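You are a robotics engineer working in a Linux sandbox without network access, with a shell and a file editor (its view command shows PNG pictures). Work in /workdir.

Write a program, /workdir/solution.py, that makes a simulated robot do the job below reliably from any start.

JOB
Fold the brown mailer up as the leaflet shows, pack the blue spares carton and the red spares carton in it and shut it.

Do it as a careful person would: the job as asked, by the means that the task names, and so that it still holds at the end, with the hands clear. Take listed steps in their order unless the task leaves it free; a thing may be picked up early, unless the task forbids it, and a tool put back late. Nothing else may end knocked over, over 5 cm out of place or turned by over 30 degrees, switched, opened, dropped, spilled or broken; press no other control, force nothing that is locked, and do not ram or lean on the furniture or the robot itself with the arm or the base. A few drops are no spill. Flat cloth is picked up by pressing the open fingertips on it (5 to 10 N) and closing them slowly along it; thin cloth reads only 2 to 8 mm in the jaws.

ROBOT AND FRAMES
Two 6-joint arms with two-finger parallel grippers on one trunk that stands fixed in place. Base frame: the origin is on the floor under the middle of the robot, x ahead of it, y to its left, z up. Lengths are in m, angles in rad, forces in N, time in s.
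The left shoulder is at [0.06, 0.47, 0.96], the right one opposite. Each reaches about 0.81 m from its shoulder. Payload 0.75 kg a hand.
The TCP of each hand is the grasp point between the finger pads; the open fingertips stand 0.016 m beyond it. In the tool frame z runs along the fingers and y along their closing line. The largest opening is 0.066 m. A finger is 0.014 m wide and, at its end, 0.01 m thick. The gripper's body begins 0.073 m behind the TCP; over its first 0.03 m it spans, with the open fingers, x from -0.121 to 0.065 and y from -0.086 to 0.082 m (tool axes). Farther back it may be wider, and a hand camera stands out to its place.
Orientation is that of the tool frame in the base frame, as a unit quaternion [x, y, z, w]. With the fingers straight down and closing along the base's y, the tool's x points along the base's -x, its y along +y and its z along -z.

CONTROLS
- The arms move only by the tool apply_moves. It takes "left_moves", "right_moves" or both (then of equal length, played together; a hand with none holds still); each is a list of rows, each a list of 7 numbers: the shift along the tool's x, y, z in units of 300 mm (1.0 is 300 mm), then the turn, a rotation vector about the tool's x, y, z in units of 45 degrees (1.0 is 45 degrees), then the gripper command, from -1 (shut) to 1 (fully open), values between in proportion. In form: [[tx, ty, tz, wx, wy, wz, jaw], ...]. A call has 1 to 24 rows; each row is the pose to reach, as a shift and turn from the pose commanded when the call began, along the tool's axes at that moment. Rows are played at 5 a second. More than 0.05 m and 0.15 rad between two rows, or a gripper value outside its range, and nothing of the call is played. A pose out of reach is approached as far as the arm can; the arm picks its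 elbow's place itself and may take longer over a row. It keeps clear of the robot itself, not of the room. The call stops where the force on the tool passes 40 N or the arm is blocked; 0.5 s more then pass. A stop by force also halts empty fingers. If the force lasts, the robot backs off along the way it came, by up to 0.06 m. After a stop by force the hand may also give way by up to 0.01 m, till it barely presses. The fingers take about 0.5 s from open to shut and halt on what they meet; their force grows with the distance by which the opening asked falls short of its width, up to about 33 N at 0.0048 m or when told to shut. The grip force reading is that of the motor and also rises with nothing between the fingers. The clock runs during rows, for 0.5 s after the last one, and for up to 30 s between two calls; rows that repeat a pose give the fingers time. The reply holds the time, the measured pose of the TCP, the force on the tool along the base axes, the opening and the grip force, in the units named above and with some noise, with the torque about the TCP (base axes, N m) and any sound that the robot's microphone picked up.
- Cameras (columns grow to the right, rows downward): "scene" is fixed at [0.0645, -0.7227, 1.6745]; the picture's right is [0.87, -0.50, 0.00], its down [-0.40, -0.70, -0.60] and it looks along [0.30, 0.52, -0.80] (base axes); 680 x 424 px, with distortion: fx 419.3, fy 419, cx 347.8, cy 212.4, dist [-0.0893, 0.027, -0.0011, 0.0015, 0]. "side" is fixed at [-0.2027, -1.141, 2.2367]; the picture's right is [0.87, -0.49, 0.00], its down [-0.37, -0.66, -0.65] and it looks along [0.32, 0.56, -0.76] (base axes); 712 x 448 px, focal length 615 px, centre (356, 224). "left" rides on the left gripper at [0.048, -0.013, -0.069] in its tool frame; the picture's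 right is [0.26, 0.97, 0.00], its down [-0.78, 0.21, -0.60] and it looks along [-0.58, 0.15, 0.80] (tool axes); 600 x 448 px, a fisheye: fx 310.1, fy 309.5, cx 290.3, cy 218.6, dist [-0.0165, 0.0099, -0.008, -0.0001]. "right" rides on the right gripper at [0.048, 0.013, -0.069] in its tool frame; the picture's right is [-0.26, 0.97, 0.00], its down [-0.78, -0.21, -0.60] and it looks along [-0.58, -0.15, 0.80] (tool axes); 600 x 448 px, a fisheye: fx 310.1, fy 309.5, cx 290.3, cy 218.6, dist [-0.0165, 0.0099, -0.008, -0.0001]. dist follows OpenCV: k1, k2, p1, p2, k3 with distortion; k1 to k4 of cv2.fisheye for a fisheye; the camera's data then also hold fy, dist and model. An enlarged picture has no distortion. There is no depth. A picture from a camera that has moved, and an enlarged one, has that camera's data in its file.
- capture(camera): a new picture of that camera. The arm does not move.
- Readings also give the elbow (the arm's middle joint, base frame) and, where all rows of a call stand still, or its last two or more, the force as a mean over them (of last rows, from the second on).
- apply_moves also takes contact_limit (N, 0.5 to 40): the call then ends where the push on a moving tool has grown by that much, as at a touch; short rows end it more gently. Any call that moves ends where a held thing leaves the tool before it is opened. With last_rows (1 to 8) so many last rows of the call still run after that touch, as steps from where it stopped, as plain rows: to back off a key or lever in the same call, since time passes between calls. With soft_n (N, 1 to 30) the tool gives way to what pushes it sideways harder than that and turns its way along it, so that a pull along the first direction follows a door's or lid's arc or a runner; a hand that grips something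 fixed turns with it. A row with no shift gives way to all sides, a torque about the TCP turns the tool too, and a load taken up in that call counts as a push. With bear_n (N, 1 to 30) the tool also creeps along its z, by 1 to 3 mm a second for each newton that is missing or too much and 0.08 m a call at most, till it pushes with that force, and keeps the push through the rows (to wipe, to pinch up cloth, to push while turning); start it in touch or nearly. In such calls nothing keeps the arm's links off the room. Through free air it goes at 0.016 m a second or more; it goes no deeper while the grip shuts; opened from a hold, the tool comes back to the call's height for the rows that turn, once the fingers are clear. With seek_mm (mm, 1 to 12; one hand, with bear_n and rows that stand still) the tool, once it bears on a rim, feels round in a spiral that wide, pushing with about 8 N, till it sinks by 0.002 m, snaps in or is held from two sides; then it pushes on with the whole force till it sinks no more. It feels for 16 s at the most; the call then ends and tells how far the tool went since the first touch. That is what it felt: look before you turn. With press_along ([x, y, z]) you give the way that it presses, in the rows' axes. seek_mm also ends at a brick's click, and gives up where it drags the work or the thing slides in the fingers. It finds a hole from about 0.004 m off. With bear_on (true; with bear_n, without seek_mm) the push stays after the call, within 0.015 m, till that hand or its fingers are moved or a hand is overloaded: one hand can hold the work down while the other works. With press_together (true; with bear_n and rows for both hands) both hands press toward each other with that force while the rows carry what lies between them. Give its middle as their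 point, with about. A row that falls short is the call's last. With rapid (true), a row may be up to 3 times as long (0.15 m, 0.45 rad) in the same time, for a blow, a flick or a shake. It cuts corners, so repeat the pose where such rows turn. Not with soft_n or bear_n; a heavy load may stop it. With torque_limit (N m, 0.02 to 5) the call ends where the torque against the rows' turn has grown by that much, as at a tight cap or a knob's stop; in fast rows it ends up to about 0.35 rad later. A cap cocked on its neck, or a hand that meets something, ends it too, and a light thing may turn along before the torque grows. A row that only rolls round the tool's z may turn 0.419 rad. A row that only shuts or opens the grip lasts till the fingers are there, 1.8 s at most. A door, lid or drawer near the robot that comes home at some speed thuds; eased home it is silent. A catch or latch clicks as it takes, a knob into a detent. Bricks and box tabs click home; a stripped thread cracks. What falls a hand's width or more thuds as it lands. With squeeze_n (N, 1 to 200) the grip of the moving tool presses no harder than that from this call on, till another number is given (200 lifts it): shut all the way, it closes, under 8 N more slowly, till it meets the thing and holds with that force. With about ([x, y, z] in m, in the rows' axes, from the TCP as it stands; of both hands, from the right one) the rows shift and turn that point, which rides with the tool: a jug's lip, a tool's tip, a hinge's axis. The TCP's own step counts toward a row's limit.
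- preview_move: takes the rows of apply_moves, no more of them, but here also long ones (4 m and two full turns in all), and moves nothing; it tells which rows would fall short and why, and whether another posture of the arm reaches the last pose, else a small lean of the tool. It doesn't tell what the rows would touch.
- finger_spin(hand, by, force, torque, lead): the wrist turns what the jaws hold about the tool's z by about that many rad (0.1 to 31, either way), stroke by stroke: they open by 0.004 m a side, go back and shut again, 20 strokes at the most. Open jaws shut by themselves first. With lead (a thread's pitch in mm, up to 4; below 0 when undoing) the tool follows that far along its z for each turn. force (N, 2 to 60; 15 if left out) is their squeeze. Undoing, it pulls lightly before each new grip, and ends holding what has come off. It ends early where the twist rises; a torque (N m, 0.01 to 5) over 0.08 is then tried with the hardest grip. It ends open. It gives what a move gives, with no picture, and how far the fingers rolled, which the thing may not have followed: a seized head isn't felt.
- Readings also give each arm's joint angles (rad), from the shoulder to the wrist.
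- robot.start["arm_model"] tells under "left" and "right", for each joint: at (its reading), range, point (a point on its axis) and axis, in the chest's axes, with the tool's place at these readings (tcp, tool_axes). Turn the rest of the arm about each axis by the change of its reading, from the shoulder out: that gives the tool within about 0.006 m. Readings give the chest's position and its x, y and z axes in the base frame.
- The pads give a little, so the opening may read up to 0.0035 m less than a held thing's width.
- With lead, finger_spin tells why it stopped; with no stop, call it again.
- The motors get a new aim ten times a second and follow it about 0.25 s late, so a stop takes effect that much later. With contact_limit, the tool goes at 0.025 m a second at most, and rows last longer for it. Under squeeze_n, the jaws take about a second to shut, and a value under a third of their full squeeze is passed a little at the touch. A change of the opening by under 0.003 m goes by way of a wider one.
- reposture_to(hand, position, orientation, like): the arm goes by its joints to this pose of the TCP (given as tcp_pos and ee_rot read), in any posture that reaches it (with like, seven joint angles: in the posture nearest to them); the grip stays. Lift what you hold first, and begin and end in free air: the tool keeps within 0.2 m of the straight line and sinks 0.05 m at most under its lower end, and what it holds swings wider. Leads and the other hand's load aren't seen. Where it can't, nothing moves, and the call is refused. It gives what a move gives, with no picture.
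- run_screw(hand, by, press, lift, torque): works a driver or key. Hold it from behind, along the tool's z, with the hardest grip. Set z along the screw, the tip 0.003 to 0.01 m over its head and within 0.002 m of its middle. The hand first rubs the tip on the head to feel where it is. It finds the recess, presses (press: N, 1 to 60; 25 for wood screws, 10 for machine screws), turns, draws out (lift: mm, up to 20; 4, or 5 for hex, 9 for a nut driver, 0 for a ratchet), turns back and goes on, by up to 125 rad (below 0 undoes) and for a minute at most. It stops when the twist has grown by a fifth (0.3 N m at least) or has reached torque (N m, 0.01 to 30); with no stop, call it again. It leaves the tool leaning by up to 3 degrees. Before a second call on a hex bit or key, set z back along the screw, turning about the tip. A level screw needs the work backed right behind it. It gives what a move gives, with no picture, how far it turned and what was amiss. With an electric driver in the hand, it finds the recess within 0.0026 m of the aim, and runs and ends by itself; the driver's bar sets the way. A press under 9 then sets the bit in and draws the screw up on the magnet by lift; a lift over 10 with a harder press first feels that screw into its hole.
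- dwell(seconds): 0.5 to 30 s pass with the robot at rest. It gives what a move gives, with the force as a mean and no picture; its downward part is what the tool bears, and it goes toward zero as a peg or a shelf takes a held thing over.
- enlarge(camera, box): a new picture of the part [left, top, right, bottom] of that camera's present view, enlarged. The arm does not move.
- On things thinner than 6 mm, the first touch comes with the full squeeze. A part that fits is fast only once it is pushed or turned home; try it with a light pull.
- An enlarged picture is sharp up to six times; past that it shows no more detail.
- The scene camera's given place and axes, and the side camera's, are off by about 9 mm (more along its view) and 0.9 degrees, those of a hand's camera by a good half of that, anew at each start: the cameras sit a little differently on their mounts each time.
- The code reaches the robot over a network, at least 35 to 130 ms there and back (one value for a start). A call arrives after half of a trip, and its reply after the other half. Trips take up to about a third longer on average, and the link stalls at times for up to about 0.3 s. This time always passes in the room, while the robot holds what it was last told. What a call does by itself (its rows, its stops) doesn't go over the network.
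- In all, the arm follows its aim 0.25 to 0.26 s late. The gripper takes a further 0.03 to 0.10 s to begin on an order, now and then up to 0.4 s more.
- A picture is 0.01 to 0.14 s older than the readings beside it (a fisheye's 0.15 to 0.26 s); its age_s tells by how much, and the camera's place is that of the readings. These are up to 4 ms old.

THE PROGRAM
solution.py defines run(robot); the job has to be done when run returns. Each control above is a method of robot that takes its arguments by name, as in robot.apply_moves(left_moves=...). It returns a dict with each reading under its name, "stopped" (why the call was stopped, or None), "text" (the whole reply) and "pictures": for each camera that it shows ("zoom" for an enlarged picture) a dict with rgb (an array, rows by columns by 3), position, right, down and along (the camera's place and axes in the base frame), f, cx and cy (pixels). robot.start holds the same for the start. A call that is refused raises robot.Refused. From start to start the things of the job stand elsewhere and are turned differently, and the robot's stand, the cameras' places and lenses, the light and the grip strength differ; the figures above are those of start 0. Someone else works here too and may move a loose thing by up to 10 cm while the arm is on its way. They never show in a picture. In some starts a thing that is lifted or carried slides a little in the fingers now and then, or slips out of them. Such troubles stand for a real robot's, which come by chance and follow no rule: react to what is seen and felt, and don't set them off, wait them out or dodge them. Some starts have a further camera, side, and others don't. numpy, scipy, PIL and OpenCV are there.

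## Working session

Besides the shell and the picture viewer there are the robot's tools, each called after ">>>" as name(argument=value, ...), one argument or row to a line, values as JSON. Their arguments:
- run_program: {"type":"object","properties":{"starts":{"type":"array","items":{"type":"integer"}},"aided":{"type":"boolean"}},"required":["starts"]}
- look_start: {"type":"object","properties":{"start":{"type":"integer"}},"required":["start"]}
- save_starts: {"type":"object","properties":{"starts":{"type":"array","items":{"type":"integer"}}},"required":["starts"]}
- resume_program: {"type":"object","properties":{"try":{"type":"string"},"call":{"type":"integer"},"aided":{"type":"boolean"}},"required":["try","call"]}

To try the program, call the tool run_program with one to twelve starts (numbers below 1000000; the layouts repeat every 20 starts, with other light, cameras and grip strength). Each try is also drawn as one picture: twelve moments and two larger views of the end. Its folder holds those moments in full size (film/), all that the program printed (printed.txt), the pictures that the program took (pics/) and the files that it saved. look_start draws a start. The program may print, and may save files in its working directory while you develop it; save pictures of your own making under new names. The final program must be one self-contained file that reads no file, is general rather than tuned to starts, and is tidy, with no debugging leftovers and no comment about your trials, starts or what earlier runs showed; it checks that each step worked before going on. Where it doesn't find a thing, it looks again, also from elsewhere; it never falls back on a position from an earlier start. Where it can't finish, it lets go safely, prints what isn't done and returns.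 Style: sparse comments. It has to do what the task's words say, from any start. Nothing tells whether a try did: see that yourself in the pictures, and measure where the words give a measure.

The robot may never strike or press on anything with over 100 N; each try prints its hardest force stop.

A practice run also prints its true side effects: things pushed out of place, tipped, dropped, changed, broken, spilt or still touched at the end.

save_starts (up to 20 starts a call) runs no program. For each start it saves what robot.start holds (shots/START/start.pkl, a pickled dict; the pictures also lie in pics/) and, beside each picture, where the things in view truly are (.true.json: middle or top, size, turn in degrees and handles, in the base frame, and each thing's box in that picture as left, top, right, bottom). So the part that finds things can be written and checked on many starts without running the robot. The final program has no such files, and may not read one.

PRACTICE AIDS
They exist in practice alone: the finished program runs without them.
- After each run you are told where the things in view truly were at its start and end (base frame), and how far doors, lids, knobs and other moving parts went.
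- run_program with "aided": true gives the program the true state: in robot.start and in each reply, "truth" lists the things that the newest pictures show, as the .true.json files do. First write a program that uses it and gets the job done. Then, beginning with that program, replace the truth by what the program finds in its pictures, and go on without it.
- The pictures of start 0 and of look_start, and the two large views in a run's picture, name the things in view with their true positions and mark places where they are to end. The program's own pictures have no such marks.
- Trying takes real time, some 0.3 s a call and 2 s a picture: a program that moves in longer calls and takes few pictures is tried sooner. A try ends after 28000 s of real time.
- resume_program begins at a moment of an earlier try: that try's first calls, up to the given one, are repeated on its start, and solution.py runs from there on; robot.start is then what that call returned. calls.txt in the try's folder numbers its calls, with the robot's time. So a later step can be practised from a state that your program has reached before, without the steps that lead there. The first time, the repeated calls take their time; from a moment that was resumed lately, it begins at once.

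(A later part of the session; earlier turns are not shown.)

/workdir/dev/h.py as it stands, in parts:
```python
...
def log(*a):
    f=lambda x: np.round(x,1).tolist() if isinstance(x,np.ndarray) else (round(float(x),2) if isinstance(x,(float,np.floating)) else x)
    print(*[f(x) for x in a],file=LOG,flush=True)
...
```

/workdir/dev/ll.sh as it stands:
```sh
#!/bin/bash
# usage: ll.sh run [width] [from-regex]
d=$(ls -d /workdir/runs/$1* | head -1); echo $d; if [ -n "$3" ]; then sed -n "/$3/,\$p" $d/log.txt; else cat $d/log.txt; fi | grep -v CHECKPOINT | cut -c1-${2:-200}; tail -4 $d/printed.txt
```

>>> run_program(
  starts=[841,842,843,845,847,849],
  aided=true,
)

```text
start 841: the program ran to its end; ended at 680 s after 296 calls; force stops 2, the hardest at 40 N; side effects: none; picture: runs/080_start841/film.png
truly, at the start (base frame, m): brown mailer middle [0.385, 0.196, 0.741], turned -85.0 degrees; blue spares carton middle [0.545, -0.174, 0.748], turned -113.0 degrees; brown mailer inside top [0.389, 0.196, 0.743], turned -85.0 degrees; red spares carton middle [0.545, -0.029, 0.748], turned 107.0 degrees; brown mailer front wall middle [0.305, 0.188, 0.741], turned to 0.0 degrees (shut 90.0, open 0.0); brown mailer left front ear middle [0.295, 0.3, 0.741], turned to -0.0 degrees (shut 90.0, open 0.0); brown mailer left outer wall middle [0.373, 0.318, 0.741], turned to -0.0 degrees (shut 90.0, open 0.0); brown mailer left wall top middle [0.37, 0.35, 0.741], turned to -0.0 degrees (shut 90.0, open 0.0); brown mailer back wall middle [0.465, 0.204, 0.741], turned to -0.0 degrees (shut 90.0, open 0.0); brown mailer left back ear middle [0.453, 0.315, 0.741], turned to 0.0 degrees (shut 90.0, open 0.0); brown mailer left inner wall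 middle [0.367, 0.381, 0.741], turned to -0.0 degrees (shut 90.0, open 0.0); brown mailer right front ear middle [0.317, 0.076, 0.741], turned to -0.0 degrees (shut 90.0, open 0.0); brown mailer right outer wall middle [0.397, 0.074, 0.741], turned to -0.0 degrees (shut 90.0, open 0.0); brown mailer right back ear middle [0.474, 0.091, 0.741], turned to 0.0 degrees (shut 90.0, open 0.0); brown mailer right wall top middle [0.4, 0.042, 0.741], turned to -0.0 degrees (shut 90.0, open 0.0); brown mailer lid middle [0.544, 0.211, 0.741], turned to -0.0 degrees (shut 90.0, open 0.0)
truly, at the end (base frame, m): brown mailer middle [0.395, 0.127, 0.764], turned -70.0 degrees; blue spares carton middle [0.545, -0.174, 0.748], turned -113.0 degrees; brown mailer inside top [0.399, 0.129, 0.764], turned -70.0 degrees; red spares carton middle [0.545, -0.029, 0.748], turned 107.0 degrees; brown mailer right front ear middle [0.393, 0.007, 0.813], turned to -1.2 degrees (shut 90.0, open 0.0); brown mailer left front ear middle [0.314, 0.217, 0.813], turned to -1.2 degrees (shut 90.0, open 0.0); brown mailer right inner wall middle [0.46, -0.047, 0.764], turned to 0.1 degrees (shut 90.0, open 0.0); brown mailer left inner wall middle [0.33, 0.302, 0.764], turned to 0.1 degrees (shut 90.0, open 0.0); brown mailer right wall top middle [0.449, -0.018, 0.764], turned to -0.1 degrees (shut 90.0, open 0.0); brown mailer left wall top middle [0.341, 0.272, 0.764], turned to -0.1 degrees (shut 90.0, open 0.0); brown mailer right outer wall middle [0.438, 0.013, 0.764], turned to 0.0 degrees (shut 90.0, open 0.0); brown mailer left outer wall middle [0.352, 0.242, 0.764], turned to 0.1 degrees (shut 90.0, open 0.0); brown mailer right back ear middle [0.503, 0.048, 0.742], turned to 0.0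 degrees (shut 90.0, open 0.0); brown mailer front wall middle [0.354, 0.112, 0.814], turned to 71.3 degrees (shut 90.0, open 0.0); brown mailer left back ear middle [0.425, 0.259, 0.742], turned to 0.0 degrees (shut 90.0, open 0.0); brown mailer right lid wing middle [0.576, 0.085, 0.742], turned to 0.0 degrees (shut 90.0, open 0.0)
truly, parts that move: brown mailer front wall turns from 90 (shut) to 0 (open) degrees: 0 at the start, 0 to 135.1 on the way, 71.3 at the end; brown mailer left front ear turns from 90 (shut) to 0 (open) degrees: -0 at the start, -3 to 0.1 on the way, -1.2 at the end; brown mailer left outer wall turns from 90 (shut) to 0 (open) degrees: -0 at the start, -0 to 0.9 on the way, 0.1 at the end; brown mailer left wall top turns from 90 (shut) to 0 (open) degrees: -0 at the start, -0.2 to -0 on the way, -0.1 at the end; brown mailer back wall turns from 90 (shut) to 0 (open) degrees: -0 at the start, -0 to 65.1 on the way, 25.1 at the end; brown mailer left back ear turns from 90 (shut) to 0 (open) degrees: 0 at the start, 0 to 0 on the way, 0 at the end; brown mailer left inner wall turns from 90 (shut) to 0 (open) degrees: -0 at the start, -0.1 to 0.2 on the way, 0.1 at the end; brown mailer right front ear turns from 90 (shut) to 0 (open) degrees: -0 at the start, -3 to -0 on the way, -1.2 at the end
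FAILED raise_front the front wall would not stand

start 842: the program ran to its end; ended at 644 s after 284 calls; force stops 0; side effects: none; picture: runs/080_start842/film.png
truly, at the start (base frame, m): brown mailer middle [0.348, 0.133, 0.741], turned -55.0 degrees; blue spares carton middle [0.419, -0.15, 0.748], turned 30.0 degrees; brown mailer inside top [0.351, 0.135, 0.743], turned -55.0 degrees; red spares carton middle [0.581, -0.14, 0.748], turned 97.0 degrees; brown mailer back wall middle [0.414, 0.179, 0.741], turned to -0.0 degrees (shut 90.0, open 0.0); brown mailer left back ear middle [0.349, 0.27, 0.741], turned to 0.0 degrees (shut 90.0, open 0.0); brown mailer left outer wall middle [0.278, 0.234, 0.741], turned to -0.0 degrees (shut 90.0, open 0.0); brown mailer left wall top middle [0.26, 0.26, 0.741], turned to -0.0 degrees (shut 90.0, open 0.0); brown mailer left lid wing middle [0.421, 0.309, 0.741], turned to 0.0 degrees (shut 90.0, open 0.0); brown mailer lid middle [0.479, 0.224, 0.741], turned to -0.0 degrees (shut 90.0, open 0.0); brown mailer left inner wall middle [0.242, 0.286, 0.741], turned to -0.0 degrees (shut 90.0, open 0.0); brown mailer front wall middle [0.282, 0.087, 0.741], turned to 0.0 degrees (shut 90.0, open 0.0); brown mailer left front ear middle [0.219, 0.18, 0.741], turned to -0.0 degrees (shut 90.0, open 0.0); brown mailer right back ear middle [0.477, 0.086, 0.741], turned to 0.0 degrees (shut 90.0, open 0.0); brown mailer right outer wall middle [0.418, 0.032, 0.741], turned to -0.0 degrees (shut 90.0, open 0.0); brown mailer tuck flap middle [0.541, 0.267, 0.741], turned to -0.0 degrees (shut 90.0, open 0.0)
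truly, at the end (base frame, m): brown mailer middle [0.358, 0.059, 0.741], turned -90.0 degrees; blue spares carton middle [0.495, -0.143, 0.748], turned 31.0 degrees; brown mailer inside top [0.362, 0.059, 0.743], turned -90.0 degrees; red spares carton middle [0.581, -0.14, 0.748], turned 97.0 degrees; brown mailer left lid wing middle [0.414, 0.162, 0.849], turned to 1.0 degrees (shut 90.0, open 0.0); brown mailer right lid wing middle [0.412, -0.045, 0.849], turned to 1.3 degrees (shut 90.0, open 0.0); brown mailer left wall top middle [0.358, 0.149, 0.8], turned to 79.6 degrees (shut 90.0, open 0.0); brown mailer right wall top middle [0.357, -0.031, 0.8], turned to 80.1 degrees (shut 90.0, open 0.0); brown mailer left outer wall middle [0.358, 0.152, 0.771], turned to 89.6 degrees (shut 90.0, open 0.0); brown mailer left front ear middle [0.328, 0.149, 0.77], turned to 89.4 degrees (shut 90.0, open 0.0); brown mailer left inner wall middle [0.358, 0.145, 0.773], turned to 99.5 degrees (shut 90.0, open 0.0); brown mailer right outer wall middle [0.357, -0.035, 0.771], turned to 89.6 degrees (shut 90.0, open 0.0); brown mailer left back ear middle [0.391, 0.149, 0.771], turned to 89.4 degrees (shut 90.0, open 0.0); brown mailer right inner wall middle [0.357, -0.028, 0.772], turned to 99.1 degrees (shut 90.0, open 0.0); brown mailer right front ear middle [0.327, -0.031, 0.77], turned to 89.4 degrees (shut 90.0, open 0.0); brown mailer right back ear middle [0.389, -0.031, 0.771], turned to 89.4 degrees (shut 90.0, open 0.0)
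truly, parts that move: brown mailer back wall turns from 90 (shut) to 0 (open) degrees: -0 at the start, -0 to 146.6 on the way, 83.9 at the end; brown mailer left back ear turns from 90 (shut) to 0 (open) degrees: 0 at the start, -24.1 to 164 on the way, 89.4 at the end; brown mailer left outer wall turns from 90 (shut) to 0 (open) degrees: -0 at the start, -0 to 90.7 on the way, 89.6 at the end; brown mailer left wall top turns from 90 (shut) to 0 (open) degrees: -0 at the start, -0.6 to 87.8 on the way, 79.6 at the end; brown mailer left lid wing turns from 90 (shut) to 0 (open) degrees: 0 at the start, 0 to 1.3 on the way, 1 at the end; brown mailer lid turns from 90 (shut) to 0 (open) degrees: -0 at the start, -0 to 24 on the way, 8.4 at the end; brown mailer left inner wall turns from 90 (shut) to 0 (open) degrees: -0 at the start, -0 to 106.1 on the way, 99.5 at the end; brown mailer front wall turns from 90 (shut) to 0 (open) degrees: 0 at the start, 0 to 148 on the way, 87.7 at the end

start 843: the program ran to its end; ended at 657 s after 294 calls; force stops 0; side effects: none; picture: runs/080_start843/film.png
truly, at the start (base frame, m): brown mailer middle [0.448, 0.164, 0.741], turned -71.0 degrees; blue spares carton middle [0.406, -0.142, 0.748], turned -35.0 degrees; brown mailer inside top [0.452, 0.166, 0.743], turned -71.0 degrees; red spares carton middle [0.627, -0.076, 0.748], turned 154.0 degrees; wing jig middle [0.539, -0.67, 0.763], turned -90.0 degrees; brown mailer front wall middle [0.372, 0.138, 0.741], turned to 0.0 degrees (shut 90.0, open 0.0); brown mailer left front ear middle [0.336, 0.244, 0.741], turned to -0.0 degrees (shut 90.0, open 0.0); spruce spar middle [0.7, -0.67, 0.761], turned -90.0 degrees; brown mailer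 left outer wall middle [0.407, 0.28, 0.741], turned to -0.0 degrees (shut 90.0, open 0.0); brown mailer left wall top middle [0.397, 0.31, 0.741], turned to -0.0 degrees (shut 90.0, open 0.0); brown mailer right front ear middle [0.41, 0.032, 0.741], turned to -0.0 degrees (shut 90.0, open 0.0); spruce spar middle [0.723, -0.67, 0.761], turned -90.0 degrees; brown mailer left inner wall middle [0.386, 0.34, 0.741], turned to -0.0 degrees (shut 90.0, open 0.0); stick holder middle [0.725, -0.67, 0.751], turned -90.0 degrees; brown mailer back wall middle [0.524, 0.191, 0.741], turned to -0.0 degrees (shut 90.0, open 0.0); brown mailer left back ear middle [0.485, 0.296, 0.741], turned to 0.0 degrees (shut 90.0, open 0.0)
truly, at the end (base frame, m): brown mailer middle [0.375, 0.057, 0.741], turned -89.0 degrees; blue spares carton middle [0.491, -0.156, 0.748], turned -36.0 degrees; brown mailer inside top [0.379, 0.057, 0.743], turned -89.0 degrees; red spares carton middle [0.627, -0.076, 0.748], turned 154.0 degrees; brown mailer left lid wing middle [0.437, 0.161, 0.849], turned to 1.0 degrees (shut 90.0, open 0.0); brown mailer right lid wing middle [0.44, -0.045, 0.849], turned to 1.0 degrees (shut 90.0, open 0.0); brown mailer left wall top middle [0.373, 0.147, 0.8], turned to 80.3 degrees (shut 90.0, open 0.0); brown mailer right wall top middle [0.376, -0.033, 0.8], turned to 79.7 degrees (shut 90.0, open 0.0); brown mailer left outer wall middle [0.373, 0.151, 0.771], turned to 89.5 degrees (shut 90.0, open 0.0); brown mailer left front ear middle [0.343, 0.147, 0.77], turned to 89.4 degrees (shut 90.0, open 0.0); brown mailer left inner wall middle [0.373, 0.144, 0.772], turned to 98.8 degrees (shut 90.0, open 0.0); brown mailer right outer wall middle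 [0.376, -0.036, 0.771], turned to 89.6 degrees (shut 90.0, open 0.0); brown mailer right front ear middle [0.346, -0.033, 0.77], turned to 89.4 degrees (shut 90.0, open 0.0); brown mailer right inner wall middle [0.376, -0.029, 0.773], turned to 99.5 degrees (shut 90.0, open 0.0); brown mailer left back ear middle [0.406, 0.148, 0.772], turned to 89.4 degrees (shut 90.0, open 0.0); brown mailer right back ear middle [0.409, -0.032, 0.772], turned to 89.4 degrees (shut 90.0, open 0.0)
truly, parts that move: brown mailer front wall turns from 90 (shut) to 0 (open) degrees: 0 at the start, 0 to 146.9 on the way, 87.1 at the end; brown mailer left front ear turns from 90 (shut) to 0 (open) degrees: -0 at the start, -27.9 to 166.7 on the way, 89.4 at the end; brown mailer left outer wall turns from 90 (shut) to 0 (open) degrees: -0 at the start, -0.1 to 90.6 on the way, 89.5 at the end; brown mailer left wall top turns from 90 (shut) to 0 (open) degrees: -0 at the start, -0.3 to 85.6 on the way, 80.3 at the end; brown mailer right front ear turns from 90 (shut) to 0 (open) degrees: -0 at the start, -27.9 to 169.9 on the way, 89.4 at the end; brown mailer left inner wall turns from 90 (shut) to 0 (open) degrees: -0 at the start, -0 to 107.2 on the way, 98.8 at the end; brown mailer back wall turns from 90 (shut) to 0 (open) degrees: -0 at the start, -0 to 143.2 on the way, 82.9 at the end; brown mailer left back ear turns from 90 (shut) to 0 (open) degrees: 0 at the start, -14.7 to 165.3 on the way, 89.4 at the end

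start 845: the program ran to its end; ended at 725 s after 325 calls; force stops 0; side effects: none; picture: runs/080_start845/film.png
truly, at the start (base frame, m): brown mailer middle [0.338, 0.092, 0.741], turned -92.0 degrees; blue spares carton middle [0.583, -0.125, 0.748], turned -164.0 degrees; brown mailer inside top [0.342, 0.092, 0.743], turned -92.0 degrees; red spares carton middle [0.487, -0.104, 0.748], turned 35.0 degrees; brown mailer front wall middle [0.258, 0.095, 0.741], turned to 0.0 degrees (shut 90.0, open 0.0); brown mailer left outer wall middle [0.343, 0.214, 0.741], turned to -0.0 degrees (shut 90.0, open 0.0); brown mailer left front ear middle [0.263, 0.207, 0.741], turned to -0.0 degrees (shut 90.0, open 0.0); brown mailer back wall middle [0.419, 0.089, 0.741], turned to -0.0 degrees (shut 90.0, open 0.0); brown mailer left wall top middle [0.344, 0.246, 0.741], turned to -0.0 degrees (shut 90.0, open 0.0); brown mailer left back ear middle [0.421, 0.201, 0.741], turned to 0.0 degrees (shut 90.0, open 0.0); brown mailer left inner wall middle [0.345, 0.278, 0.741], turned to -0.0 degrees (shut 90.0, open 0.0); brown mailer right outer wall middle [0.334, -0.031, 0.741], turned to -0.0 degrees (shut 90.0, open 0.0); brown mailer right front ear middle [0.255, -0.018, 0.741], turned to -0.0 degrees (shut 90.0, open 0.0); brown mailer lid middle [0.498, 0.086, 0.741], turned to -0.0 degrees (shut 90.0, open 0.0); brown mailer right back ear middle [0.413, -0.024, 0.741], turned to 0.0 degrees (shut 90.0, open 0.0); brown mailer left lid wing middle [0.502, 0.189, 0.741], turned to 0.0 degrees (shut 90.0, open 0.0)
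truly, at the end (base frame, m): brown mailer middle [0.367, 0.051, 0.741], turned -92.0 degrees; blue spares carton middle [0.583, -0.125, 0.748], turned -164.0 degrees; brown mailer inside top [0.371, 0.051, 0.743], turned -92.0 degrees; red spares carton middle [0.539, -0.06, 0.748], turned 36.0 degrees; brown mailer left lid wing middle [0.422, 0.152, 0.849], turned to 0.9 degrees (shut 90.0, open 0.0); brown mailer right lid wing middle [0.416, -0.054, 0.849], turned to 1.2 degrees (shut 90.0, open 0.0); brown mailer left wall top middle [0.369, 0.141, 0.8], turned to 81.1 degrees (shut 90.0, open 0.0); brown mailer right wall top middle [0.364, -0.04, 0.8], turned to 79.7 degrees (shut 90.0, open 0.0); brown mailer left outer wall middle [0.369, 0.144, 0.771], turned to 89.5 degrees (shut 90.0, open 0.0); brown mailer left front ear middle [0.339, 0.142, 0.77], turned to 89.4 degrees (shut 90.0, open 0.0); brown mailer left inner wall middle [0.369, 0.137, 0.772], turned to 98.1 degrees (shut 90.0, open 0.0); brown mailer right outer wall middle [0.364, -0.043, 0.771], turned to 89.6 degrees (shut 90.0, open 0.0); brown mailer right front ear middle [0.334, -0.039, 0.77], turned to 89.4 degrees (shut 90.0, open 0.0); brown mailer right inner wall middle [0.364, -0.036, 0.773], turned to 99.5 degrees (shut 90.0, open 0.0); brown mailer left back ear middle [0.401, 0.14, 0.771], turned to 89.4 degrees (shut 90.0, open 0.0); brown mailer right back ear middle [0.395, -0.04, 0.771], turned to 89.4 degrees (shut 90.0, open 0.0)
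truly, parts that move: brown mailer front wall turns from 90 (shut) to 0 (open) degrees: 0 at the start, 0 to 147.4 on the way, 87.6 at the end; brown mailer left outer wall turns from 90 (shut) to 0 (open) degrees: -0 at the start, -0 to 90.7 on the way, 89.5 at the end; brown mailer left front ear turns from 90 (shut) to 0 (open) degrees: -0 at the start, -29.6 to 168.9 on the way, 89.4 at the end; brown mailer back wall turns from 90 (shut) to 0 (open) degrees: -0 at the start, -0 to 146.4 on the way, 85.3 at the end; brown mailer left wall top turns from 90 (shut) to 0 (open) degrees: -0 at the start, -0.5 to 90.6 on the way, 81.1 at the end; brown mailer left back ear turns from 90 (shut) to 0 (open) degrees: 0 at the start, -23.4 to 167.1 on the way, 89.4 at the end; brown mailer left inner wall turns from 90 (shut) to 0 (open) degrees: -0 at the start, -0 to 101.7 on the way, 98.1 at the end; brown mailer right outer wall turns from 90 (shut) to 0 (open) degrees: -0 at the start, -0.6 to 90.7 on the way, 89.6 at the end

start 847: the program ran to its end; ended at 786 s after 335 calls; force stops 1, the hardest at 40 N; side effects: none; picture: runs/080_start847/film.png
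truly, at the start (base frame, m): brown mailer middle [0.308, 0.064, 0.741], turned -84.0 degrees; blue spares carton middle [0.46, -0.127, 0.748], turned 41.0 degrees; brown mailer inside top [0.312, 0.064, 0.743], turned -84.0 degrees; red spares carton middle [0.559, -0.122, 0.748], turned -5.0 degrees; brown mailer left back ear middle [0.375, 0.184, 0.741], turned to 0.0 degrees (shut 90.0, open 0.0); brown mailer left lid wing middle [0.456, 0.183, 0.741], turned to 0.0 degrees (shut 90.0, open 0.0); brown mailer left outer wall middle [0.295, 0.186, 0.741], turned to -0.0 degrees (shut 90.0, open 0.0); brown mailer left wall top middle [0.292, 0.218, 0.741], turned to -0.0 degrees (shut 90.0, open 0.0); brown mailer back wall middle [0.388, 0.072, 0.741], turned to -0.0 degrees (shut 90.0, open 0.0); brown mailer left inner wall middle [0.289, 0.249, 0.741], turned to -0.0 degrees (shut 90.0, open 0.0); brown mailer lid middle [0.467, 0.081, 0.741], turned to -0.0 degrees (shut 90.0, open 0.0); brown mailer left front ear middle [0.218, 0.167, 0.741], turned to -0.0 degrees (shut 90.0, open 0.0); brown mailer right inner wall middle [0.327, -0.121, 0.741], turned to -0.0 degrees (shut 90.0, open 0.0); brown mailer tuck flap middle [0.541, 0.088, 0.741], turned to -0.0 degrees (shut 90.0, open 0.0); brown mailer front wall middle [0.228, 0.055, 0.741], turned to -0.0 degrees (shut 90.0, open 0.0); brown mailer right wall top middle [0.324, -0.09, 0.741], turned to -0.0 degrees (shut 90.0, open 0.0)
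truly, at the end (base frame, m): brown mailer middle [0.355, 0.042, 0.792], turned -80.0 degrees; blue spares carton middle [0.497, -0.17, 0.748], turned 40.0 degrees; brown mailer inside top [0.357, 0.042, 0.788], turned -80.0 degrees; red spares carton middle [0.559, -0.122, 0.748], turned -5.0 degrees; brown mailer right front ear middle [0.393, -0.044, 0.836], turned to 85.8 degrees (shut 90.0, open 0.0); brown mailer left inner wall middle [0.323, 0.226, 0.792], turned to 0.6 degrees (shut 90.0, open 0.0); brown mailer left front ear middle [0.361, 0.134, 0.836], turned to 91.1 degrees (shut 90.0, open 0.0); brown mailer left wall top middle [0.328, 0.194, 0.792], turned to 0.8 degrees (shut 90.0, open 0.0); brown mailer right wall top middle [0.425, -0.075, 0.804], turned to 37.4 degrees (shut 90.0, open 0.0); brown mailer right outer wall middle [0.397, -0.063, 0.797], turned to 53.3 degrees (shut 90.0, open 0.0); brown mailer left outer wall middle [0.333, 0.163, 0.792], turned to 0.9 degrees (shut 90.0, open 0.0); brown mailer right inner wall middle [0.431, -0.046, 0.807], turned to 72.7 degrees (shut 90.0, open 0.0); brown mailer front wall middle [0.366, 0.044, 0.856], turned to 73.3 degrees (shut 90.0, open 0.0); brown mailer right back ear middle [0.411, -0.04, 0.764], turned to 87.9 degrees (shut 90.0, open 0.0); brown mailer left back ear middle [0.379, 0.135, 0.764], turned to 96.8 degrees (shut 90.0, open 0.0); brown mailer left lid wing middle [0.455, 0.165, 0.742], turned to 0.9 degrees (shut 90.0, open 0.0)
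truly, parts that move: brown mailer left back ear turns from 90 (shut) to 0 (open) degrees: 0 at the start, -18.9 to 168.1 on the way, 96.8 at the end; brown mailer left lid wing turns from 90 (shut) to 0 (open) degrees: 0 at the start, 0 to 1.2 on the way, 0.9 at the end; brown mailer left outer wall turns from 90 (shut) to 0 (open) degrees: -0 at the start, -0 to 1.5 on the way, 0.9 at the end; brown mailer left wall top turns from 90 (shut) to 0 (open) degrees: -0 at the start, -0.4 to 0.8 on the way, 0.8 at the end; brown mailer back wall turns from 90 (shut) to 0 (open) degrees: -0 at the start, -0 to 144.7 on the way, 75.4 at the end; brown mailer left inner wall turns from 90 (shut) to 0 (open) degrees: -0 at the start, -0 to 0.6 on the way, 0.6 at the end; brown mailer lid turns from 90 (shut) to 0 (open) degrees: -0 at the start, -1.6 to 11.4 on the way, 0.1 at the end; brown mailer left front ear turns from 90 (shut) to 0 (open) degrees: -0 at the start, -6.5 to 159 on the way, 91.1 at the end
FAILED lock_right the mailer could not be made out

start 849: the program ran to its end; ended at 654 s after 289 calls; force stops 0; side effects: none; picture: runs/080_start849/film.png
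truly, at the start (base frame, m): brown mailer middle [0.368, 0.091, 0.741], turned -108.0 degrees; blue spares carton middle [0.489, -0.146, 0.748], turned 97.0 degrees; brown mailer inside top [0.371, 0.09, 0.743], turned -108.0 degrees; red spares carton middle [0.575, -0.146, 0.748], turned 19.0 degrees; brown mailer right inner wall middle [0.309, -0.085, 0.741], turned to -0.0 degrees (shut 90.0, open 0.0); brown mailer right wall top middle [0.319, -0.056, 0.741], turned to -0.0 degrees (shut 90.0, open 0.0); brown mailer right back ear middle [0.407, -0.04, 0.741], turned to 0.0 degrees (shut 90.0, open 0.0); fifth rib middle [0.459, -0.373, 0.762], turned 0.0 degrees; brown mailer front wall middle [0.291, 0.117, 0.741], turned to 0.0 degrees (shut 90.0, open 0.0); brown mailer right outer wall middle [0.329, -0.025, 0.741], turned to -0.0 degrees (shut 90.0, open 0.0); third rib middle [0.491, -0.369, 0.762], turned 0.0 degrees; brown mailer right lid wing middle [0.487, -0.056, 0.741], turned to 0.0 degrees (shut 90.0, open 0.0); brown mailer left front ear middle [0.328, 0.223, 0.741], turned to -0.0 degrees (shut 90.0, open 0.0); brown mailer left outer wall middle [0.406, 0.208, 0.741], turned to -0.0 degrees (shut 90.0, open 0.0); seventh rib middle [0.523, -0.377, 0.762], turned 0.0 degrees; brown mailer left wall top middle [0.416, 0.239, 0.741], turned to -0.0 degrees (shut 90.0, open 0.0)
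truly, at the end (base frame, m): brown mailer middle [0.356, 0.061, 0.741], turned -90.0 degrees; blue spares carton middle [0.489, -0.146, 0.748], turned 97.0 degrees; brown mailer inside top [0.36, 0.061, 0.743], turned -90.0 degrees; red spares carton middle [0.575, -0.146, 0.748], turned 19.0 degrees; brown mailer left lid wing middle [0.42, 0.163, 0.849], turned to 1.0 degrees (shut 90.0, open 0.0); brown mailer right lid wing middle [0.418, -0.043, 0.849], turned to 1.1 degrees (shut 90.0, open 0.0); brown mailer left wall top middle [0.357, 0.151, 0.8], turned to 81.1 degrees (shut 90.0, open 0.0); brown mailer right wall top middle [0.355, -0.03, 0.8], turned to 81.6 degrees (shut 90.0, open 0.0); brown mailer left outer wall middle [0.357, 0.154, 0.771], turned to 89.5 degrees (shut 90.0, open 0.0); brown mailer left front ear middle [0.326, 0.151, 0.77], turned to 89.4 degrees (shut 90.0, open 0.0); brown mailer left inner wall middle [0.357, 0.147, 0.772], turned to 98.1 degrees (shut 90.0, open 0.0); brown mailer right outer wall middle [0.355, -0.033, 0.771], turned to 89.5 degrees (shut 90.0, open 0.0); brown mailer left back ear middle [0.389, 0.15, 0.771], turned to 89.4 degrees (shut 90.0, open 0.0); brown mailer right front ear middle [0.324, -0.029, 0.77], turned to 89.4 degrees (shut 90.0, open 0.0); brown mailer right inner wall middle [0.355, -0.026, 0.772], turned to 97.6 degrees (shut 90.0, open 0.0); brown mailer right back ear middle [0.387, -0.03, 0.771], turned to 89.4 degrees (shut 90.0, open 0.0)
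truly, parts that move: brown mailer right inner wall turns from 90 (shut) to 0 (open) degrees: -0 at the start, -0 to 100.5 on the way, 97.6 at the end; brown mailer right wall top turns from 90 (shut) to 0 (open) degrees: -0 at the start, -0.5 to 90.1 on the way, 81.6 at the end; brown mailer right back ear turns from 90 (shut) to 0 (open) degrees: 0 at the start, -18.1 to 164.2 on the way, 89.4 at the end; brown mailer front wall turns from 90 (shut) to 0 (open) degrees: 0 at the start, 0 to 146.6 on the way, 86.8 at the end; brown mailer right outer wall turns from 90 (shut) to 0 (open) degrees: -0 at the start, -0.7 to 90.8 on the way, 89.5 at the end; brown mailer right lid wing turns from 90 (shut) to 0 (open) degrees: 0 at the start, 0 to 1.4 on the way, 1.1 at the end; brown mailer left front ear turns from 90 (shut) to 0 (open) degrees: -0 at the start, -27.9 to 170.9 on the way, 89.4 at the end; brown mailer left outer wall turns from 90 (shut) to 0 (open) degrees: -0 at the start, -0.1 to 90.8 on the way, 89.5 at the end
```

```bash
cd /workdir; cat > dev/lk.sh <<'E'
#!/bin/bash
for d in /workdir/runs/$1*; do echo "--- $(basename $d)"; grep -h 'stopped in' $d/log.txt | grep -v 'held thing' | cut -c1-70; sed -n '/== lock_right/,$p' $d/log.txt | grep -E 'astride|pinch [lr]|shear|squeezed|half|full| back [lr]|rocked|TILT|click|HEARD|FAILED' | sed -E 's/ [lr][BF]E=[0-9]+//g; s/ e \[[^]]*\]//; s/ F=[0-9]+//; s/TEXT.*click.*/CLICK/; s/box err//; s/ [lr]W=-?[0-9]+//g; s/^ +w[0-9]+ //; s/ Lid=[0-9]+//; s/ T=-?[0-9]+//; s/ [lr]O=(89|90|91)//g' | cut -c1-120 | head -${2:-24}; done
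E
chmod +x dev/lk.sh; dev/lk.sh 080
```

```text
--- 080_start841
   TEXT 104 stopped in row 24 (left hand): the force on the tool passe
   TEXT 247 stopped in row 2 (left hand): the force on the tool passed
--- 080_start842
astride r [-15.4, -85.1, 20.5] w 20.1 g 0.9 B=84 rI=85 rTp=82  |  -6 -3 -0.2 tilt 0
   CLICK
pinch r [-16.2, -93.6, 7.1] w 10.5 g 0.9 B=84 rI=100 rTp=80  |  -6 -7 0.8 tilt 0
astride l [-13.9, 82.0, 23.5] w 21.7 g 8.5 B=84 lI=76 lTp=88 rI=99 rTp=80  |  -6 -4 -0.6 tilt 0
   CLICK
pinch l [-15.2, 91.7, 10.2] w 10.7 g 0.4 B=84 lI=100 lTp=80 rI=99 rTp=80  |  -5 0 -0.6 tilt 0
--- 080_start843
astride r [-14.5, -84.4, 21.8] w 21.0 g 4.0 B=83 rI=75 rTp=89  |  1 -2 0.5 tilt 0
   CLICK
pinch r [-16.9, -93.5, 6.4] w 10.4 g 0.7 B=82 rI=100 rTp=80  |  -0 -5 0.5 tilt 0
astride l [-14.5, 86.8, 19.8] w 17.2 g 4.1 B=83 lI=91 lTp=77 rI=100 rTp=80  |  2 -1 -0.8 tilt 0
   CLICK
pinch l [-16.1, 92.6, 8.6] w 10.6 g 1.2 B=83 lI=99 lTp=80 rI=100 rTp=80  |  2 1 -0.8 tilt 0
--- 080_start845
astride r [-15.4, -82.4, 23.3] w 21.3 g 10.2 B=85 rI=69 rTp=93  |  -8 -4 -0.4 tilt 0
pinch r [-14.1, -89.2, 12.1] w 11.3 g 3.2 B=85 rI=107 rTp=70  |  -8 -6 -0.4 tilt 0
   shear 18 16 3.5
squeezed r [-13.4, -89.3, 42.8] w 8.7 g 22.7 B=85 rI=106 rTp=74  |  -7 -5 -1.4 tilt 0
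   CLICK
half r [-16.5, -93.2, 32.9] w 12.4 g 19.8 B=85 rI=100 rTp=80  |  -7 -8 -1.4 tilt 0
full r [-15.7, -94.0, 32.9] w 15.9 g 20.7 B=85 rI=100 rTp=81  |  -7 -7 -1.4 tilt 0
back r [-14.7, -91.7, 38.4] w 11.8 g 0.1 B=85 rI=100 rTp=80  |  -5 -7 -1.4 tilt 0
astride l [-15.0, 81.2, 23.0] w 21.7 g 9.9 B=85 lI=71 lTp=91 rI=100 rTp=80  |  -7 -8 -0.3 tilt 0
   CLICK
pinch l [-15.0, 92.6, 8.4] w 10.7 g 0.7 B=85 lI=99 lTp=81 rI=100 rTp=80  |  -7 -3 -0.3 tilt 0
--- 080_start847
   TEXT 108 stopped in row 24 (left hand): the force on the tool passe
astride r [-11.7, -80.7, 29.0] w 21.7 g 8.3 B=82 rI=108 rTp=51  |  1 -2 -0.1 tilt 0
pinch r [-11.3, -84.4, 28.9] w 13.7 g 14.7 B=82 rI=122 rTp=48  |  1 -2 0.9 tilt 0
   shear 18 16 3.5
squeezed r [-15.7, -90.3, 41.1] w 10.9 g 20.0 B=82 rI=123 rTp=50  |  -3 -7 -0.1 tilt 1
half r [-15.1, -94.8, 32.4] w 13.0 g 16.5 B=82 rI=123 rTp=54  |  -1 -10 -0.1 tilt 2
full r [-15.0, -95.9, 32.1] w 16.6 g 18.8 B=82 rI=122 rTp=57  |  -1 -8 -1.1 tilt 1
back r [-15.0, -91.1, 38.3] w 15.1 g 13.5 B=81 rI=122 rTp=43  |  -1 -10 -1.1 tilt 1
   shear 18 24 5
squeezed r [-16.3, -91.8, 39.3] w 9.8 g 19.6 B=82 rI=123 rTp=51  |  -4 -8 -0.1 tilt 1
half r [-15.6, -93.3, 33.9] w 13.5 g 19.2 B=82 rI=122 rTp=56  |  -1 -6 -1.1 tilt 0
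full r [-14.3, -93.1, 34.4] w 20.8 g 32.5 B=82 rI=124 rTp=53  |  -0 -5 -1.1 tilt 1
back r [-14.5, -90.7, 38.1] w 12.2 g 4.0 B=81 rI=120 rTp=51  |  -0 -8 -0.1 tilt 1
   shear 33 16 4
squeezed r [-12.3, -91.0, 27.3] w 8.4 g 17.0 B=81 rI=121 rTp=58  |  2 -6 -0.1 tilt 0
half r [-14.7, -95.6, 18.2] w 14.0 g 14.5 B=81 rI=120 rTp=59  |  2 -8 -1.1 tilt 0
full r [-14.5, -96.3, 18.3] w 20.1 g 17.0 B=81 rI=119 rTp=60  |  3 -6 -1.1 tilt 0
back r [-16.2, -92.5, 23.0] w 10.3 g 3.4 B=81 rI=120 rTp=57  |  -0 -8 -0.1 tilt 1
   shear 10 28 6
squeezed r [-13.7, -89.5, 50.7] w 8.5 g 22.4 B=80 rI=121 rTp=58  |  -5 -5 -0.1 tilt 22
half r [-15.1, -84.0, 52.0] w 15.2 g 33.0 B=80 rI=119 rTp=61  |  -2 3 -2.1 tilt 20
full r [-23.2, -75.0, 56.6] w 20.4 g 33.1 B=80 rI=118 rTp=62  |  -3 11 -5.1 tilt 14
back r [-14.9, -91.2, 46.6] w 11.8 g 1.2 B=80 rI=119 rTp=55  |  3 -8 -0.1 tilt 13
## o082 312 BAD 0.11 at [373, 61, 0] moved [0, 0, 0]  err -18 -19 10 TILT76 B=82(85) rI=98(72)(53) rTp=82(37)
## o083 316 BAD 0.14 at [373, 61, 0] moved [0, 0, 0]  err -18 -19 10 TILT76 B=82(85) rI=98(72)(53) rTp=82(37)
--- 080_start849
astride r [-13.3, -83.9, 22.5] w 21.3 g 5.1 B=84 rI=72 rTp=90  |  -6 1 -0.7 tilt 0
   CLICK
pinch r [-15.7, -92.0, 8.2] w 10.6 g 0.9 B=83 rI=98 rTp=82  |  -8 -1 0.3 tilt 0
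astride l [-14.4, 81.2, 22.8] w 20.7 g 2.8 B=84 lI=77 lTp=87 rI=98 rTp=82  |  -9 -3 -0.1 tilt 0
   CLICK
pinch l [-15.2, 92.2, 9.6] w 9.4 g 1.2 B=84 lI=99 lTp=82 rI=98 rTp=82  |  -9 2 -0.1 tilt 0
```

```bash
cd /workdir; ls; ls src dev; wc -l src/*; cat dev/fin.sh; cat dev/mk.sh
```

```text
dev
final_075.py
pics
runs
shots
solution.py
src
src_ctx10a
src_ctx11a
src_ctx12a
src_ctx13a
src_ctx13b
src_ctx14a
src_ctx6
src_ctx7a
src_ctx9a
src_ctx9b
start0
v
dev:
all.py
dry.py
dry2.py
e1.py
e2.py
e3.py
e4.py
e5.py
ed.py
ends.py
f.py
fin.sh
first.py
geom.py
grip.py
h.py
l.sh
lib0.py
lib1.py
lib2.py
lk.sh
ll.sh
m.py
mk.sh
mont.py
moved.py
rect.py
s.sh
ss.py
t1.py
t10.py
t11.py
t12.py
t13.py
t14.py
t15.py
t16.py
t17.py
t18.py
t19.py
t2.py
t20.py
t21.py
t22.py
t23.py
t24.py
t25.py
t26.py
t27.py
t3.py
t30.py
t31.py
t32.py
t33.py
t34.py
t35.py
t36.py
t4.py
t42.py
t43.py
t44.py
t45.py
t46.py
t47.py
t48.py
t5.py
t6.py
t7.py
t8.py
t9.py
vv.py
x1.py
x2.py
x3.py
x4.py
x5.py
x6.py
x7.py
x8.py
x9.py
y1.py
y2.py
y3.py
y4.py
y5.py
y6.py
y7.py
z1.py

src:
a_base.py
b_arm.py
c_model.py
d_sight.py
e_job.py
f_fold.py
g_pack.py
h_run.py
   119 src/a_base.py
   284 src/b_arm.py
   129 src/c_model.py
   280 src/d_sight.py
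   149 src/e_job.py
   453 src/f_fold.py
   184 src/g_pack.py
   424 src/h_run.py
  2022 total
#!/bin/bash
# builds the final program
cd /workdir; cat src/[a-y]_*.py | grep -v 'self\.trace(' | sed 's/except Stopped as why:$/except Stopped:/' > solution.py; python3 -c "import ast;ast.parse(open('solution.py').read())"; python3 -m pyflakes solution.py 2>/dev/null; wc -l solution.py; date
#!/bin/bash
cd /workdir; cat src/[a-y]_*.py dev/h.py dev/f.py dev/$1.py > solution.py; python3 -c "import ast;ast.parse(open('solution.py').read())"; date
```

```bash
cd /workdir; dev/ll.sh 080_start841 200 '== raise_front' | cut -c1-260 | head -150
```

```text
/workdir/runs/080_start841
== raise_front
## o017 68 OK 0.97 at [360, 138, 19] moved [0, 0, 0]  err 1 3 0 B=26
   c018 blue True  [541.0, -181.0, 248.0] true (array([ 545., -174.,  748.]), -113.0, 0)
   c019 red True  [544.0, -31.0, 107.0] true (array([545., -29., 748.]), 107.0, 0)
 > drag [385.0, 125.0, 349.1]
   w020 slid b[545 -174 748 -113 t0] r[545 -29 748 107 t0] r [18.6, -198.2, 3.5] e [-4.3, 6.6, 0.5] w 0.0 g 24.3   | box err 17 -5 1.0 tilt 0
## o021 77 OK 0.98 at [376, 131, 20] moved [-9, 6, 0]  err 2 2 0 B=25
   c022 blue True  [541.0, -181.0, 248.0] true (array([ 545., -174.,  748.]), -113.0, 0)
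   c023 red True  [544.0, -31.0, 107.0] true (array([545., -29., 748.]), 107.0, 0)
 > drag [385.0, 125.0, 349.1]
   w024 slid b[545 -174 748 -113 t0] r[545 -29 748 107 t0] r [4.0, -188.1, 3.5] e [-2.5, 4.3, 0.5] w 0.0 g 21.6   | box err 7 0 0.0 tilt 0
## o025 86 OK 0.97 at [382, 128, 20] moved [-3, 3, 0]  err 2 3 1 B=24
## o026 90 OK 0.98 at [383, 129, 20] moved [0, 0, 0]  err 1 2 1 B=24
 > lift_front
   w026 touch r [-117.2, -43.6, 0.6] e [0.7, -0.6, 0.2] w 0.0 g 21.5 B=25  | box err 1 2 0.7 tilt 0
   w027 stroke r [-83.9, -45.9, 52.3] e [-0.5, -2.9, -2.4] w 0.0 g 21.2 B=25 F=61  | box err 3 2 1.7 tilt 0
## o028 100 OK 0.97 at [385, 129, 21] moved [2, 0, 1]  err 1 2 1 B=24 F=26
 > fold_front 146 8
   w028 touch r [-68.2, -68.8, 12.5] e [1.9, -2.2, -0.7] w 66.1 g 0.0 B=25 F=28  | box err 1 2 0.6 tilt 0
   TEXT 104 stopped in row 24 (left hand): the force on the tool passed its limit at 40 N (the readings are from after the stop); the commanded pose is now the measured one
   w029 STOPPED a move was cut short l [32.9, 0.9, 4.3] e [3.5, 1.0, -3.5] w 0.1 g 0.0 B=25 F=134  | box err 6 3 1.6 tilt 0
   detour right [405.8, 60.5, 775.3]
   detour left [415.1, 141.7, 745.0]
## o030 120 BAD 0.47 at [385, 129, 21] moved [0, 0, 0]  err 15 4 2 TILT25 B=24 F=26(72)
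## o031 124 BAD 0.48 at [385, 129, 21] moved [0, 0, 0]  err 15 4 2 TILT25 B=24 F=26(72)
## o032 128 OK 0.62 at [395, 129, 23] moved [10, 0, 1]  err 5 4 0 TILT25 F=-35
   c033 blue True  [540.0, -182.0, 247.0] true (array([ 545., -174.,  748.]), -113.0, 0)
   c034 red True  [544.0, -31.0, 106.0] true (array([545., -29., 748.]), 107.0, 0)
 > drag [385.0, 125.0, 349.1]
   w035 slid b[545 -174 748 -113 t0] r[545 -29 748 107 t0] r [-13.2, -185.7, 4.8] e [0.4, -1.2, 0.8] w 0.1 g 24.1   | box err -6 -1 -1.6 tilt 0
## o036 137 OK 0.69 at [388, 125, 21] moved [3, 0, 1]  err 1 3 -0 B=23 F=-53
## o037 141 OK 0.66 at [388, 125, 21] moved [0, 0, 0]  err 1 3 -0 B=23 F=-54(71)
 > lift_front
   w038 STOPPED a pose is out of reach of the right arm l [30.4, 1.5, 4.2] e [-1.2, 1.2, -3.7] w 0.0 g 23.2 B=25 F=72  | box err 1 3 -0.1 tilt 0
   detour right [435.8, -70.2, 915.1]
   detour left [415.9, 137.6, 744.8]
## o039 153 BAD 0.46 at [388, 125, 21] moved [0, 0, 0]  err 10 4 -0 TILT25 B=23 F=-54(71)
## o040 157 OK 0.52 at [394, 126, 21] moved [6, 1, 0]  err 4 3 -0 TILT25 B=-3 F=-86(71) Lid=3
   c041 blue True  [540.0, -182.0, 249.0] true (array([ 545., -174.,  748.]), -113.0, 0)
   c042 red True  [544.0, -32.0, 107.0] true (array([545., -29., 748.]), 107.0, 0)
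 > drag [385.0, 125.0, 349.1]
   w043 slid b[545 -174 748 -113 t0] r[545 -29 748 107 t0] r [-6.7, -183.4, 4.9] e [0.3, -1.6, 0.9] w 0.0 g 24.2   | box err -8 1 -0.0 tilt 0
## o044 166 OK 0.73 at [384, 124, 20] moved [-1, -1, 0]  err 1 2 1 B=23 F=-86
## o045 170 OK 0.62 at [384, 123, 20] moved [1, 0, 0]  err 1 3 1 B=23 F=-86(71)
 > lift_front
   w046 STOPPED a pose is out of reach of the right arm l [30.1, 0.4, 4.2] e [-1.3, -0.3, -3.6] w 0.0 g 24.5 B=24 F=72  | box err 1 3 0.6 tilt 0
   detour right [435.3, -69.6, 913.8]
   detour left [412.5, 134.3, 744.9]
## o047 182 BAD 0.39 at [384, 123, 20] moved [0, 0, 0]  err 10 5 1 TILT25 B=23 F=-86(71)
## o048 186 OK 0.59 at [390, 124, 20] moved [5, 1, 0]  err 4 4 1 TILT25 B=-3 F=-89(71) Lid=3
## o049 190 BAD 0.46 at [390, 124, 20] moved [0, 0, 0]  err -1 2 1 B=-3(24) F=-89(71) Lid=3(0)
## o050 193 OK 0.63 at [388, 124, 20] moved [-1, -1, 0]  err 1 2 1 B=22 F=-102(71) Lid=5(0) T=-8
 > lift_front
   w051 STOPPED a pose is out of reach of the right arm l [32.6, -0.1, 4.3] e [-1.1, -0.4, -3.6] w 0.0 g 24.0 B=25 F=72  | box err 1 2 0.7 tilt 0
   detour right [440.1, -71.2, 916.2]
   detour left [419.0, 134.7, 744.9]
## o052 205 BAD 0.44 at [388, 124, 20] moved [0, 0, 0]  err 11 3 1 TILT25 B=22 F=-102(71) Lid=5 T=-8
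## o053 209 OK 0.55 at [396, 125, 20] moved [7, 1, 0]  err 3 2 1 TILT25 B=-5 F=-99(71) Lid=6
   c054 blue True  [540.0, -181.0, 249.0] true (array([ 545., -174.,  748.]), -113.0, 0)
   c055 red True  [544.0, -32.0, 107.0] true (array([545., -29., 748.]), 107.0, 0)
 > drag [385.0, 125.0, 349.1]
   w056 slid b[545 -174 748 -113 t0] r[545 -29 748 107 t0] r [-10.8, -178.8, 3.9] e [-0.6, 1.1, 0.9] w 0.1 g 23.8   | box err -12 0 0.9 tilt 0
## o057 218 OK 0.74 at [382, 123, 20] moved [-3, -2, 0]  err 2 2 1 B=23 F=-99
## o058 222 OK 0.62 at [383, 123, 20] moved [0, 0, 0]  err 1 2 1 B=23 F=-99(71)
 > lift_front
   w059 STOPPED a pose is out of reach of the right arm l [28.7, 0.2, 4.2] e [-2.8, 0.2, -3.7] w 0.0 g 22.9 B=25 F=72  | box err 1 2 0.8 tilt 0
   detour right [435.2, -71.6, 917.7]
   detour left [409.5, 132.9, 744.8]
## o060 234 BAD 0.45 at [383, 123, 20] moved [0, 0, 0]  err 9 4 1 TILT25 B=23 F=-99(71)
## o061 238 OK 0.60 at [388, 124, 20] moved [6, 1, 0]  err 4 3 1 TILT25 B=-3 F=-97(71) Lid=4
## o062 242 OK 0.67 at [386, 122, 20] moved [-2, -1, 0]  err 1 3 1 B=20(25) F=-97(71) Lid=7(0)
 > lift_front
   w063 STOPPED a pose is out of reach of the right arm l [32.5, 1.2, 4.3] e [-2.3, 1.0, -3.6] w 0.1 g 24.3 B=25 F=71  | box err 1 3 0.7 tilt 0
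   detour right [433.8, -104.2, 981.4]
   detour left [416.0, 134.7, 744.9]
   TEXT 247 stopped in row 2 (left hand): the force on the tool passed its limit at 40 N (the readings are from after the stop); the commanded pose is now the measured one
## o064 256 BAD 0.42 at [386, 122, 20] moved [0, 0, 0]  err 11 4 1 TILT26 B=20 F=-97(71) Lid=7
## o065 260 OK 0.56 at [394, 124, 20] moved [8, 1, 0]  err 3 2 1 TILT26 B=-5 F=-95(71) Lid=7
   c066 blue True  [541.0, -182.0, 249.0] true (array([ 545., -174.,  748.]), -113.0, 0)
   c067 red True  [544.0, -32.0, 106.0] true (array([545., -29., 748.]), 107.0, 0)
 > drag [385.0, 125.0, 349.1]
   w068 slid b[545 -174 748 -113 t0] r[545 -29 748 107 t0] r [-7.8, -179.9, 3.7] e [-0.2, -0.2, 0.7] w 0.0 g 24.4   | box err -9 1 1.1 tilt 0
## o069 270 OK 0.73 at [383, 123, 20] moved [-2, -2, 0]  err 2 2 1 B=23 F=-95 Lid=3
## o070 274 OK 0.61 at [384, 122, 20] moved [1, 0, 0]  err 1 3 1 B=23 F=-95(71) Lid=3
 > lift_front
   w071 STOPPED a pose is out of reach of the right arm l [30.7, 1.5, 4.2] e [-0.8, 1.2, -3.6] w 0.0 g 24.6 B=25 F=71  | box err 1 3 0.7 tilt 0
   detour right [435.0, -71.4, 917.6]
   detour left [411.9, 134.5, 744.9]
## o072 286 BAD 0.36 at [384, 122, 20] moved [0, 0, 0]  err 11 5 -0 TILT25 B=23 F=-95(71) Lid=3
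## o073 290 OK 0.58 at [391, 125, 20] moved [8, 3, -1]  err 4 2 0 TILT25 B=-4 F=-95(71) Lid=5
FAILED the front wall would not stand t 657.6
   detour left [301.7, 333.6, 976.7]
   detour right [433.4, -102.2, 976.3]
FAILED raise_front the front wall would not stand
```

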